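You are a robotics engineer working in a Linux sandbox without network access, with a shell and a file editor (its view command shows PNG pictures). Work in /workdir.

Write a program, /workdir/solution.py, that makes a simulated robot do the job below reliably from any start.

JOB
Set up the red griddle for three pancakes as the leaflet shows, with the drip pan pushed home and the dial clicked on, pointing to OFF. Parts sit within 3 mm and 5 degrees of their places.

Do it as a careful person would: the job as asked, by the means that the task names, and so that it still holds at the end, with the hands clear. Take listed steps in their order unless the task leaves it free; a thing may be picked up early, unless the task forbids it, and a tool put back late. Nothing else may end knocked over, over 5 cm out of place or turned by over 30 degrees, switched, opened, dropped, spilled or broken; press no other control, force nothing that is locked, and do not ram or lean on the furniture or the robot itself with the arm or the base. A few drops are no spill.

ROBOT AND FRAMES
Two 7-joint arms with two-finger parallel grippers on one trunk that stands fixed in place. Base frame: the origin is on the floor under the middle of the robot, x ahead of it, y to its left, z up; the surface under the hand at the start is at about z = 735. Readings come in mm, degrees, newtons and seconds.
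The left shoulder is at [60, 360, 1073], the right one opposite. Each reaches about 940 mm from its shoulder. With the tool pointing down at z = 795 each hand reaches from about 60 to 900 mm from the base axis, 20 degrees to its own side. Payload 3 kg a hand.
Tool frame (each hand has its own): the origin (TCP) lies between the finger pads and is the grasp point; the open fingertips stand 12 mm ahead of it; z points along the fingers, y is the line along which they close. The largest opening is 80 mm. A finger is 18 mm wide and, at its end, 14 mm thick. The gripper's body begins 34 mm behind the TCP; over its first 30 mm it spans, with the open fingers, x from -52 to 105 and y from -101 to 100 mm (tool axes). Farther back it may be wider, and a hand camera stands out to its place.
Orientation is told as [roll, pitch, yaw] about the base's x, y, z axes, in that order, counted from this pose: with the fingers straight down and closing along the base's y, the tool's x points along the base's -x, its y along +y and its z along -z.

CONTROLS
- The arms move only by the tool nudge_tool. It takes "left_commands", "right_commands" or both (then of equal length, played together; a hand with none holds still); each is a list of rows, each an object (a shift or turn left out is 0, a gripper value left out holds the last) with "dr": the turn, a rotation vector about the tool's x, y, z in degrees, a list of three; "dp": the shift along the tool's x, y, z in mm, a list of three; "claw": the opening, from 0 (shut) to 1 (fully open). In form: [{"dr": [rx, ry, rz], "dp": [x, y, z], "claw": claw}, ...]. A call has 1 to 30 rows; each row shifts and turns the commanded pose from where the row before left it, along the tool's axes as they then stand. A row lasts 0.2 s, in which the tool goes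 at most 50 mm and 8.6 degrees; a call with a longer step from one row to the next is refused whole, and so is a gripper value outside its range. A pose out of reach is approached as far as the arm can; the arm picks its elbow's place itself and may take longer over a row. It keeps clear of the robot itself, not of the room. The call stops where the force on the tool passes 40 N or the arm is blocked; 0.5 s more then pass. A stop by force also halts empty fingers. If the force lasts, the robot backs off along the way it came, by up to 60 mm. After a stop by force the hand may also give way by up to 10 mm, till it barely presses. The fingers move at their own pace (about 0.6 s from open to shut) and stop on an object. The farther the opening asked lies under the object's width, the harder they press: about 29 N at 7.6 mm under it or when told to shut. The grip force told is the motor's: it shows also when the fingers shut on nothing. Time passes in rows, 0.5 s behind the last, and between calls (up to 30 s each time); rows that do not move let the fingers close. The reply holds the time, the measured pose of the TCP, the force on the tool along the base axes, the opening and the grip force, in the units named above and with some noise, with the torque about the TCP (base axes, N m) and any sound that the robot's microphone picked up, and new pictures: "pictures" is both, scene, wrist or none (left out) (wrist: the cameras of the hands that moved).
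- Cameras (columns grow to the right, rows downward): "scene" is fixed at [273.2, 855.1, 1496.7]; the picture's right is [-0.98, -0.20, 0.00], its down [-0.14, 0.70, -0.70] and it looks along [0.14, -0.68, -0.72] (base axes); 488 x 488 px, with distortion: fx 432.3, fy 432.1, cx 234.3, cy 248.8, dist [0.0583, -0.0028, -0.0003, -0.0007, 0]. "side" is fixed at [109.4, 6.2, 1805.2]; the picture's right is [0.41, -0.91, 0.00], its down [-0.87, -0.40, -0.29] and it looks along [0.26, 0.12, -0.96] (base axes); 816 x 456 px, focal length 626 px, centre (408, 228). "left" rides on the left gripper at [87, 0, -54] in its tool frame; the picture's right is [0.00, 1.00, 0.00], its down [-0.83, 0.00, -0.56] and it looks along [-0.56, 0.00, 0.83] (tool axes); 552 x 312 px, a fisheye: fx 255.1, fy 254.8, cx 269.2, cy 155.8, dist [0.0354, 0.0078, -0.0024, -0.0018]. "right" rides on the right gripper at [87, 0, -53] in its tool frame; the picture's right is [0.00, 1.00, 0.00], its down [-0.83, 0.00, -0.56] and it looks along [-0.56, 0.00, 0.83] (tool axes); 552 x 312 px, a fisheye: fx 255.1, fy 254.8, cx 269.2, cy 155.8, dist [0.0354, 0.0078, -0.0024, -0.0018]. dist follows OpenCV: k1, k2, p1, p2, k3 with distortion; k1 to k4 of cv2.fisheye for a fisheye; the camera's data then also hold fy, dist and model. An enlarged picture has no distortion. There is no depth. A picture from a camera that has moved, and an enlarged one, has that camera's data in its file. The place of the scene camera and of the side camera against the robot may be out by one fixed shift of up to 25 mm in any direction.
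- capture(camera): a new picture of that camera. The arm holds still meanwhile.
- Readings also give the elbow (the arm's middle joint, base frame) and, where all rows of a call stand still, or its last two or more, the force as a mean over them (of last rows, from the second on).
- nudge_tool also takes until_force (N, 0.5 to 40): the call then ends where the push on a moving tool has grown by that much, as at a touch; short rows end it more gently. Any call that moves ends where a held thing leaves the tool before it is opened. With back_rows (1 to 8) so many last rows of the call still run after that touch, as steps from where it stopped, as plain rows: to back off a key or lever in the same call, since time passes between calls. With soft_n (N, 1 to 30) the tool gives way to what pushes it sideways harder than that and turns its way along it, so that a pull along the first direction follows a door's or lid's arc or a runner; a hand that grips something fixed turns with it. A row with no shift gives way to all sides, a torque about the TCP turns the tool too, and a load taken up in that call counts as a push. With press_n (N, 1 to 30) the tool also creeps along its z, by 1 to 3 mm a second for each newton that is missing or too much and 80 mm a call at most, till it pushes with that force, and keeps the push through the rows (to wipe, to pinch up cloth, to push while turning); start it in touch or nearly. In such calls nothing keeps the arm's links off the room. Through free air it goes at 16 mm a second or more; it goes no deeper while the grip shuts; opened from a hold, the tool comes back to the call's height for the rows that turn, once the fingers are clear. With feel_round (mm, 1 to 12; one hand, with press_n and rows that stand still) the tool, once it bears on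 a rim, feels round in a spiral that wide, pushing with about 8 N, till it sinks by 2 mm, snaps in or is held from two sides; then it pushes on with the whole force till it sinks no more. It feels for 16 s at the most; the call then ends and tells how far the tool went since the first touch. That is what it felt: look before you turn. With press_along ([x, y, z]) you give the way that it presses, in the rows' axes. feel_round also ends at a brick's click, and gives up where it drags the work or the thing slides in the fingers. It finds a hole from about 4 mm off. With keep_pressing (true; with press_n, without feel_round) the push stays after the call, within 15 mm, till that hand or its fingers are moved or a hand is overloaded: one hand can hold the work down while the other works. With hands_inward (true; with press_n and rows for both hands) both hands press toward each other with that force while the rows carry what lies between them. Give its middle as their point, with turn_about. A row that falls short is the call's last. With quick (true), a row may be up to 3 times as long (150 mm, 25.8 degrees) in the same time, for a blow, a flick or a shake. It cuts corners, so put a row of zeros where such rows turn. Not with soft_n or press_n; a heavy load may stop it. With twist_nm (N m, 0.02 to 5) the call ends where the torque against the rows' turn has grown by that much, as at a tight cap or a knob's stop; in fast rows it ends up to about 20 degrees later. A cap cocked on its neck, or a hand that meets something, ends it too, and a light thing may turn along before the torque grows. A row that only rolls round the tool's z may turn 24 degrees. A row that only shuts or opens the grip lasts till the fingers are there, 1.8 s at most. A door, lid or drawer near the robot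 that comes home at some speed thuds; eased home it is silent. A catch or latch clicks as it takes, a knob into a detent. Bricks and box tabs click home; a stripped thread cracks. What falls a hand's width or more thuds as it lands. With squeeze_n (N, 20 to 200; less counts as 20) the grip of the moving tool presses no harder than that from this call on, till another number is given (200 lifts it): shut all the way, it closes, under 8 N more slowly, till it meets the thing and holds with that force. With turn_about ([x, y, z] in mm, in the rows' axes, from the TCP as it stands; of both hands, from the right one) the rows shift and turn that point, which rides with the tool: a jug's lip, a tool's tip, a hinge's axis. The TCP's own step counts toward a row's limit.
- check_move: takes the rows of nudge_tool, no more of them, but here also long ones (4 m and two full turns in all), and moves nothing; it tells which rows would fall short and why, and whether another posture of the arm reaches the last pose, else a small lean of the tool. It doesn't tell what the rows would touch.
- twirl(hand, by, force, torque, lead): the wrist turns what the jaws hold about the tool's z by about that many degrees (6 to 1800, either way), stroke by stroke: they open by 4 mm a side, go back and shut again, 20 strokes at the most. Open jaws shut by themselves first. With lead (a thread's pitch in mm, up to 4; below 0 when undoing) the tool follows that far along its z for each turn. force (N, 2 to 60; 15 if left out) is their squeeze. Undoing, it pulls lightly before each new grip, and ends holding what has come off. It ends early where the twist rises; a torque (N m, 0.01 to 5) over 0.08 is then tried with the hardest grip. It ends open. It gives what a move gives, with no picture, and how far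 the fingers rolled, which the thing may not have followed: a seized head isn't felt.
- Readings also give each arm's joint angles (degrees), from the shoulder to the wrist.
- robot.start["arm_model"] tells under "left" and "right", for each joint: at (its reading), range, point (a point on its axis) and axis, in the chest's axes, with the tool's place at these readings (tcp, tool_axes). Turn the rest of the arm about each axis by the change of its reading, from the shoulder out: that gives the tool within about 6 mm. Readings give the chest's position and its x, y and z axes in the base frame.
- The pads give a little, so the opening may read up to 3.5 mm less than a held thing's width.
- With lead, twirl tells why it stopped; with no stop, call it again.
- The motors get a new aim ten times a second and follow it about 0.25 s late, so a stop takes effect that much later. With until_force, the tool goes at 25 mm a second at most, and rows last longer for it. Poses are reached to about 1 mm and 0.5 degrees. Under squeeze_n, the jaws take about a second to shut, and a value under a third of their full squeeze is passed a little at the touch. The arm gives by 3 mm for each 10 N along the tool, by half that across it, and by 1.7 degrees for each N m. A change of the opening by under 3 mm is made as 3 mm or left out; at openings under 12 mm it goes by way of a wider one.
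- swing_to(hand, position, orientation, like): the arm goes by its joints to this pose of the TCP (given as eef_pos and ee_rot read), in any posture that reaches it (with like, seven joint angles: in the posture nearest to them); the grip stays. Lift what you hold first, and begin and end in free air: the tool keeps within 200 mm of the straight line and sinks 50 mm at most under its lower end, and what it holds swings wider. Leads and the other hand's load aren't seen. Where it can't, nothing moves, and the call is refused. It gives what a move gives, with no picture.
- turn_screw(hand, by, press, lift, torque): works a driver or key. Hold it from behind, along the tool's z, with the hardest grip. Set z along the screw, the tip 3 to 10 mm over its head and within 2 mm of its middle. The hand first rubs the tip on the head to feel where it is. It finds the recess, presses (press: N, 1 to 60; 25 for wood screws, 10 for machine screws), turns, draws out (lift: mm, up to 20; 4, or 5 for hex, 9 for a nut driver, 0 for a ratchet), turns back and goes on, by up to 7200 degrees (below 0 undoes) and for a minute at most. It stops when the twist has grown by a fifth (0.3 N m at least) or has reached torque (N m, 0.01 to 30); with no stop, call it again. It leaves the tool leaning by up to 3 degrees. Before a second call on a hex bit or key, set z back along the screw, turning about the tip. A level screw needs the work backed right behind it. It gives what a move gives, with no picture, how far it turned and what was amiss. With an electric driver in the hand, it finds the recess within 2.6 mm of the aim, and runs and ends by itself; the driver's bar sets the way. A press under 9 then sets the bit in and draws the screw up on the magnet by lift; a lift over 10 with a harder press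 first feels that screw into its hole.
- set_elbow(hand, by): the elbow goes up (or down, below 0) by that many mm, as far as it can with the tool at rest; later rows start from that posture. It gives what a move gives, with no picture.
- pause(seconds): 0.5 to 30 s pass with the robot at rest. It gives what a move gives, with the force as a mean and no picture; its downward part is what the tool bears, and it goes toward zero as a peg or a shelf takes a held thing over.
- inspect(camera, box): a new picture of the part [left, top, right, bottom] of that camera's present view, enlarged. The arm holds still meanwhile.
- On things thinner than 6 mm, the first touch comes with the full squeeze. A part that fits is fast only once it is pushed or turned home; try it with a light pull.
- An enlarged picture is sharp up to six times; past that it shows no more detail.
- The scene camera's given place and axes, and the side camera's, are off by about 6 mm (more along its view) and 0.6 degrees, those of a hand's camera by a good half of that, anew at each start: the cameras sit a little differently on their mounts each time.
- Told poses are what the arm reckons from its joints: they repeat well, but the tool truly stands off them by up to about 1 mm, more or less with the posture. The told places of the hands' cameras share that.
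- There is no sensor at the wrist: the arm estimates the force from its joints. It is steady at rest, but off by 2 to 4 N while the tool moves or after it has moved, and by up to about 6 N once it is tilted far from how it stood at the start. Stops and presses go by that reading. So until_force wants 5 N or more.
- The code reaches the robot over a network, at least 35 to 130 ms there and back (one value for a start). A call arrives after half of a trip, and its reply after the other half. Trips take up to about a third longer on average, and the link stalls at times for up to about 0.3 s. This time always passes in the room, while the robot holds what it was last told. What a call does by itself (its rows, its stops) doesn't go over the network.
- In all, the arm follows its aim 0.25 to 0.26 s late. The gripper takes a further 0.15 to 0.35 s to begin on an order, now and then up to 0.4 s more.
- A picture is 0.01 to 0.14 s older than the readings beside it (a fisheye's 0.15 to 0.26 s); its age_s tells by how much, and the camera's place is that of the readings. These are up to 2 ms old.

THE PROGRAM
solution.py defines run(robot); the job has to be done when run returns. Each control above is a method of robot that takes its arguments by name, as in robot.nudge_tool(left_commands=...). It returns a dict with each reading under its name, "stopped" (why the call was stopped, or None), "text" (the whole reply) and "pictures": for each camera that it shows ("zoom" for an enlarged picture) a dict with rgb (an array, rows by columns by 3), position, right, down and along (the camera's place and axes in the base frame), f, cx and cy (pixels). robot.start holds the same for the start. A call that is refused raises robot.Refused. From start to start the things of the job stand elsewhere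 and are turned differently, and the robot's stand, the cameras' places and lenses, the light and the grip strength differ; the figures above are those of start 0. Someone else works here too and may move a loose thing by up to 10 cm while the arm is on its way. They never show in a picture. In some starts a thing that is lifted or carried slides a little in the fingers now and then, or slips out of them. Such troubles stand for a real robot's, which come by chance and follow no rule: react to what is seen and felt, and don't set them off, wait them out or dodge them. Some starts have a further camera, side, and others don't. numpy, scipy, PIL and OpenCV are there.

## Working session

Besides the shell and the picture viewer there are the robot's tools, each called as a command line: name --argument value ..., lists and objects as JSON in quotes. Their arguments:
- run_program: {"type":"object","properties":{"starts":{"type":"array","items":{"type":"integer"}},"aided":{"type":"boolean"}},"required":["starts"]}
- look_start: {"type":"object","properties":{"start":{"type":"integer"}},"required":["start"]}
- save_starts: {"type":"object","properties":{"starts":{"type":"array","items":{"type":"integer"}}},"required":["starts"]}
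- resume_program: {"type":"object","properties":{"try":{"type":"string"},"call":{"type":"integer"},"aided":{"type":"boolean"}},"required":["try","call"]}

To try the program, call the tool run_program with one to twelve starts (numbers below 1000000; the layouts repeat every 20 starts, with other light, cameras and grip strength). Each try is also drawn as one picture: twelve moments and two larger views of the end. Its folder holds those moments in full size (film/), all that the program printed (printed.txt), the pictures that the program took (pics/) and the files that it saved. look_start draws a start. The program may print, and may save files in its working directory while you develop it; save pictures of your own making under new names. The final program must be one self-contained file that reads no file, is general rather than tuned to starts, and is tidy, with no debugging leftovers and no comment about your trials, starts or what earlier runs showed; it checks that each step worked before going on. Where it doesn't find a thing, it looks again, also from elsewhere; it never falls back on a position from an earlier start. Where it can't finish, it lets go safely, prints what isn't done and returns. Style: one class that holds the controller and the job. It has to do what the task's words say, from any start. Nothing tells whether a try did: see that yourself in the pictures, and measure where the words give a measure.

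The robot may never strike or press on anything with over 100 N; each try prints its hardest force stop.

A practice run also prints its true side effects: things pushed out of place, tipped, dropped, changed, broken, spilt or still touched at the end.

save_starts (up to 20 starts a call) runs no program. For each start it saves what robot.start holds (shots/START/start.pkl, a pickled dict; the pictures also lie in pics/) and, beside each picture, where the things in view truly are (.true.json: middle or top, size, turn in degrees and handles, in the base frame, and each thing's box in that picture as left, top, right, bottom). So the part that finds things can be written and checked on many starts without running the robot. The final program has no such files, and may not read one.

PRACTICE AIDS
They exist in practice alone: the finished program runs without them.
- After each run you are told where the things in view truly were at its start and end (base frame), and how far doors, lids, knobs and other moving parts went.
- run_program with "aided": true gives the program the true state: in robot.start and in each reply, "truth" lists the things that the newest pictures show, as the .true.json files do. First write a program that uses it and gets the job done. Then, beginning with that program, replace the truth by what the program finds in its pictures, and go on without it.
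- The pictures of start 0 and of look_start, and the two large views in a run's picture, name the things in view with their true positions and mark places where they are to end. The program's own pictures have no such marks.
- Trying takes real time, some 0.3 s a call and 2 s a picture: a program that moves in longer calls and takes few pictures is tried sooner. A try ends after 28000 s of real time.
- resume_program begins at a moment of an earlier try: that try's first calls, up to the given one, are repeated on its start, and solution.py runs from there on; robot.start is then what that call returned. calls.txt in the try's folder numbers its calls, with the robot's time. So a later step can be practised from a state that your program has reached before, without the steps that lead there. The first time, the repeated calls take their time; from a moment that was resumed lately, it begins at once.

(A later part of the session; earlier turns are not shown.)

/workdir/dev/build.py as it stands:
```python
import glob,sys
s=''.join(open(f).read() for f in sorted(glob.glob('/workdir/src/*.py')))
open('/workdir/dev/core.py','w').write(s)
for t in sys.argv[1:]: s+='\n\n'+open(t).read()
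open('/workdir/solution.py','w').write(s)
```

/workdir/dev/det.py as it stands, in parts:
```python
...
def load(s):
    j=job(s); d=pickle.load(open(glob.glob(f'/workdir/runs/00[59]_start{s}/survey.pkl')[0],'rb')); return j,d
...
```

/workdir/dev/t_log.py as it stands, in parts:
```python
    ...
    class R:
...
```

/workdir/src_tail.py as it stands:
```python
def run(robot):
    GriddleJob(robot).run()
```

```bash
cd /workdir && python3 dev/build.py src_tail.py && cp solution.py dev/final_c.py && md5sum solution.py && awk 'length>120' solution.py | wc -l && cat dev/endchk.py && python3 dev/endchk.py | tail -40; cat dev/chk.py
```

```text
3b4562726d71d11776540532da86c55f  solution.py
0
import numpy as np,sys
# rows: start; griddle x y yaw; plate x y z yaw; 3 rings xyz; 3 collars; 3 covers; pan x y z yaw; dial x y z yaw
for row in open('dev/ends.txt'):
    if not row.strip(): continue
    s,g,pl,r,c,v,pan,d=[np.array(p.split(),float) for p in row.split(';')]
    a=np.radians(g[2]); R=np.array([[np.cos(a),np.sin(a)],[-np.sin(a),np.cos(a)]])
    loc=lambda p:(np.reshape(p,(-1,len(p) if len(p)==4 else 3))[:,:2]-g[:2])@R.T
    seat=lambda p:max(min(np.hypot(*(q-(x,26))) for x in(-86,0,86)) for q in loc(p))
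    print(int(s[0]),'plate %.1f %+.0f°'%(np.hypot(*(loc(pl)[0]-(0,31))),pl[3]-g[2]),'rings %.1f collars %.1f covers %.1f'%(seat(r),seat(c),seat(v)),
      'pan',np.round(loc(pan)[0]-(-70,-66.3),1),'%+.0f°'%(pan[3]-g[2]),'dial %.1f %+.0f°'%(np.hypot(*(loc(d)[0]-(99.7,-58))),d[3]-g[2]),
      'z',pl[2],set(r[2::3].tolist()),set(c[2::3].tolist()),set(v[2::3].tolist()),pan[2],d[2])
80 plate 0.0 +1° rings 2.2 collars 2.2 covers 1.4 pan [ 1.  -0.7] +1° dial 0.3 +1° z 796.0 {806.0} {812.0} {831.0} 756.0 792.0
81 plate 1.0 +0° rings 2.2 collars 2.2 covers 1.4 pan [ 0.  -0.7] +0° dial 1.0 +0° z 796.0 {806.0} {812.0} {831.0} 756.0 792.0
82 plate 0.5 +0° rings 1.1 collars 1.6 covers 1.8 pan [0.1 0.1] +0° dial 0.4 +0° z 796.0 {806.0} {812.0} {831.0} 756.0 792.0
83 plate 0.7 +0° rings 1.6 collars 1.3 covers 0.7 pan [-0.5 -0.1] +0° dial 0.6 +0° z 796.0 {806.0} {812.0} {831.0} 755.0 792.0
84 plate 1.0 +0° rings 1.4 collars 1.0 covers 2.2 pan [-1.   0.3] +0° dial 1.0 +0° z 796.0 {806.0} {812.0} {831.0} 756.0 792.0
85 plate 1.3 +1° rings 2.2 collars 2.2 covers 2.2 pan [ 0.3 -1.2] +0° dial 1.5 +0° z 796.0 {806.0} {812.0} {831.0} 756.0 792.0
86 plate 0.1 +0° rings 1.0 collars 1.3 covers 1.0 pan [-0.4 -0.3] +0° dial 1.7 +0° z 796.0 {806.0} {812.0} {831.0} 756.0 792.0
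87 plate 1.1 +0° rings 1.7 collars 2.4 covers 1.4 pan [-0.4 -1.1] +0° dial 0.6 +0° z 796.0 {806.0} {812.0} {831.0} 756.0 792.0
88 plate 1.4 +0° rings 1.4 collars 2.0 covers 2.2 pan [0.  0.3] +0° dial 1.0 +0° z 796.0 {806.0} {812.0} {831.0} 756.0 792.0
89 plate 1.0 +0° rings 2.0 collars 2.0 covers 1.0 pan [ 0.  -0.7] +0° dial 1.0 -1° z 796.0 {806.0} {812.0} {831.0} 755.0 792.0
90 plate 2.2 +0° rings 2.2 collars 2.2 covers 3.3 pan [-0.4 -0.4] +0° dial 0.9 +0° z 796.0 {806.0} {812.0} {831.0} 755.0 792.0
91 plate 1.0 +0° rings 1.4 collars 1.4 covers 1.4 pan [0.  0.3] +0° dial 0.3 +0° z 796.0 {806.0} {812.0} {831.0} 756.0 792.0
92 plate 0.5 +0° rings 1.8 collars 1.1 covers 1.6 pan [ 0.8 -0.5] +0° dial 1.3 +0° z 796.0 {806.0} {812.0} {831.0} 756.0 792.0
93 plate 0.3 +0° rings 1.8 collars 2.2 covers 1.6 pan [ 0.3 -0.7] +0° dial 1.1 +0° z 796.0 {806.0} {812.0} {831.0} 756.0 792.0
94 plate 1.1 +0° rings 1.7 collars 2.5 covers 1.9 pan [ 0.4 -1.1] +0° dial 0.5 +1° z 796.0 {806.0} {812.0} {831.0} 756.0 792.0
95 plate 0.7 +0° rings 1.6 collars 1.7 covers 1.5 pan [-0.1 -0.8] +0° dial 1.0 -1° z 796.0 {806.0} {812.0} {831.0} 756.0 792.0
96 plate 1.0 +0° rings 1.4 collars 1.4 covers 1.0 pan [ 0.  -0.7] +0° dial 1.0 +0° z 796.0 {806.0} {812.0} {831.0} 755.0 792.0
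97 plate 1.3 +0° rings 1.1 collars 1.1 covers 0.7 pan [-0.   0.2] +0° dial 0.4 +0° z 796.0 {806.0} {812.0} {831.0} 756.0 792.0
98 plate 1.1 +0° rings 2.0 collars 2.0 covers 2.1 pan [-0.9  0.1] +0° dial 1.4 +0° z 796.0 {806.0} {812.0} {831.0} 756.0 792.0
99 plate 0.5 +0° rings 0.7 collars 0.8 covers 1.6 pan [0.1 0.1] +0° dial 0.8 +0° z 796.0 {806.0} {812.0} {831.0} 756.0 792.0
"""Final errors from the last logged truth of aided runs."""
import sys; sys.path.insert(0,'/workdir/dev')
from vw import *
from det import NAMES
for f in sorted(glob.glob(f'/workdir/runs/{sys.argv[1]}*/views.pkl')):
    V=pickle.load(open(f,'rb')); T={}
    for v in V[-3:]:
        for n in {t['name'] for t in v.truth}: T[n]=max(T.get(n,[]),[t for t in v.truth if t['name']==n],key=len)
    g=T['red griddle'][0]; G=shift(*g['centre'][:2],TABLE)@turn(z=g['yaw']); o=[]
    for k,n in NAMES.items():
        for t in T.get(n,[]):
            c=carry(inverse(G),t['centre']); e=min((c-carry(p,SHAPES[k].centre) for kk,p in STEPS if kk==k),key=length)
            o.append(f"{k[:3]} {e[0]:.0f},{e[1]:.0f},{e[2]:.0f}"+(f" y{wrap(t['yaw']-g['yaw']):.0f}" if SHAPES[k].keyed else '')+(f" t{t['tilt']}" if t['tilt']>1 else ''))
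    print(f.split('/')[-2],' | '.join(o))
```

```bash
cd /workdir && python3 - <<'E'
import numpy as np
out={k:[] for k in 'plate ring collar cover'.split()}
for row in open('dev/ends.txt'):
    if not row.strip(): continue
    s,g,pl,r,c,v,pan,d=[np.array(p.split(),float) for p in row.split(';')]
    a=np.radians(g[2]); R=np.array([[np.cos(a),np.sin(a)],[-np.sin(a),np.cos(a)]])
    loc=lambda p:(np.reshape(p,(-1,len(p) if len(p)==4 else 3))[:,:2]-g[:2])@R.T
    e=lambda p:(lambda q:q[np.argsort(q[:,0])]-[(-86,26),(0,26),(86,26)])(loc(p))
    out['plate'].append(loc(pl)-(0,31)); out['ring'].append(e(r)); out['collar'].append(e(c)); out['cover'].append(e(v))
for k,v in out.items(): v=np.array(v); print(k,'mean',np.round(v.mean(0),1).tolist(),'sd',np.round(v.std(0),1).tolist())
E
cat start0/pics/000_scene.json | head -40; ls shots/0 shots/0/pics; python3 -c "
import json;d=json.load(open('/workdir/shots/0/pics/000_side.true.json'));print(str(d)[:1500])"
```

```text
plate mean [[0.1, -0.3]] sd [[0.6, 0.7]]
ring mean [[0.0, -0.3], [0.2, -0.5], [0.4, -0.2]] sd [[0.6, 0.8], [0.9, 0.9], [0.9, 1.0]]
collar mean [[0.2, -0.5], [0.2, -0.4], [0.4, -0.2]] sd [[0.7, 1.0], [0.8, 0.9], [1.2, 1.0]]
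cover mean [[0.2, -0.5], [-0.1, -0.4], [-0.0, -0.5]] sd [[0.8, 0.8], [0.8, 0.9], [0.7, 1.0]]
{"position": [273.2, 855.1, 1496.7], "right": [-0.9805, -0.1965, 0.0], "down": [-0.1409, 0.7033, -0.6968], "along": [0.1369, -0.6832, -0.7172], "f": 432.3, "cx": 234.3, "cy": 248.8, "fy": 432.1, "dist": [0.0583, -0.0028, -0.0003, -0.0007, 0], "model": "radial", "age_s": 0.02}shots/0:
pics
start.pkl

shots/0/pics:
000_left.json
000_left.png
000_left.true.json
000_right.json
000_right.png
000_right.true.json
000_scene.json
000_scene.png
000_scene.true.json
000_side.json
000_side.png
000_side.true.json
{'time_s': 0.0, 'things': [{'name': 'red griddle', 'centre': [506.0, 177.0, 765.0], 'size': [310.0, 177.0, 60.0], 'yaw': -89.0, 'tilt': 0, 'foot_top_z': [735.0, 794.0], 'box': [322, 85, 518, 238]}, {'name': 'griddle plate', 'centre': [445.0, 555.0, 758.0], 'size': [270.0, 100.0, 30.0], 'yaw': 0.0, 'tilt': 0, 'foot_top_z': [743.0, 773.0], 'box': [155, 49, 277, 186]}, {'name': 'pancake ring', 'centre': [344.0, 291.0, 755.0], 'size': [62.0, 62.0, 40.0], 'yaw': -49.0, 'tilt': 0, 'foot_top_z': [735.0, 775.0], 'box': [303, 194, 341, 235]}, {'name': 'paper collar', 'centre': [362.0, 53.0, 761.0], 'size': [57.0, 57.0, 52.0], 'yaw': -3.0, 'tilt': 0, 'foot_top_z': [735.0, 787.0], 'box': [435, 240, 470, 280]}, {'name': 'steam cover', 'centre': [268.0, -147.0, 786.0], 'size': [78.0, 78.0, 90.0], 'yaw': 104.0, 'tilt': 11, 'foot_top_z': [733.0, 839.0], 'box': [518, 334, 572, 387]}, {'name': 'pancake ring', 'centre': [393.0, 418.0, 763.0], 'size': [62.0, 62.0, 40.0], 'yaw': -115.0, 'tilt': 0, 'foot_top_z': [743.0, 783.0], 'box': [250, 141, 289, 182]}, {'name': 'paper collar', 'centre': [486.0, -133.0, 769.0], 'size': [57.0, 57.0, 52.0], 'yaw': 116.0, 'tilt': 0, 'foot_top_z': [743.0, 795.0], 'box': [562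, 218, 603, 259]}, {'name': 'steam cover', 'centre': [440.0, -288.0, 786.0], 'size': [78.0, 78.0, 90.0], 'yaw': -164.0, 'tilt': 10, 'foot_top_z': [733.0, 839.0], 'box': [629, 274, 692, 325]}, {'name': 'pancake ring', 'centre': [575.0, 421.0, 763.0], 'size': [62.0, 62.0, 40.0], 'yaw': -90.0, 't
```

View /workdir/runs/039_start79/film.png

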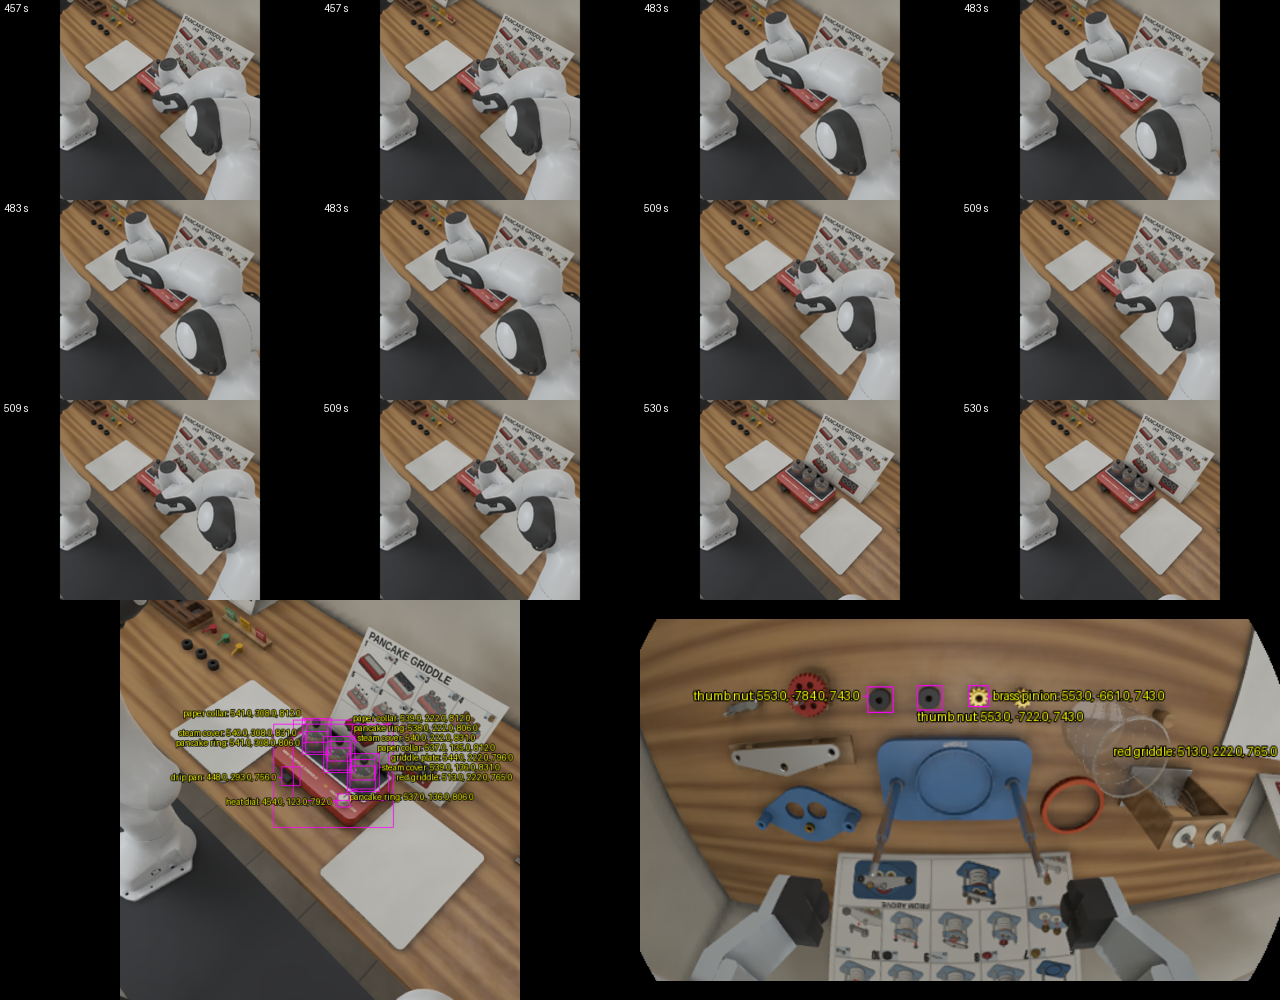

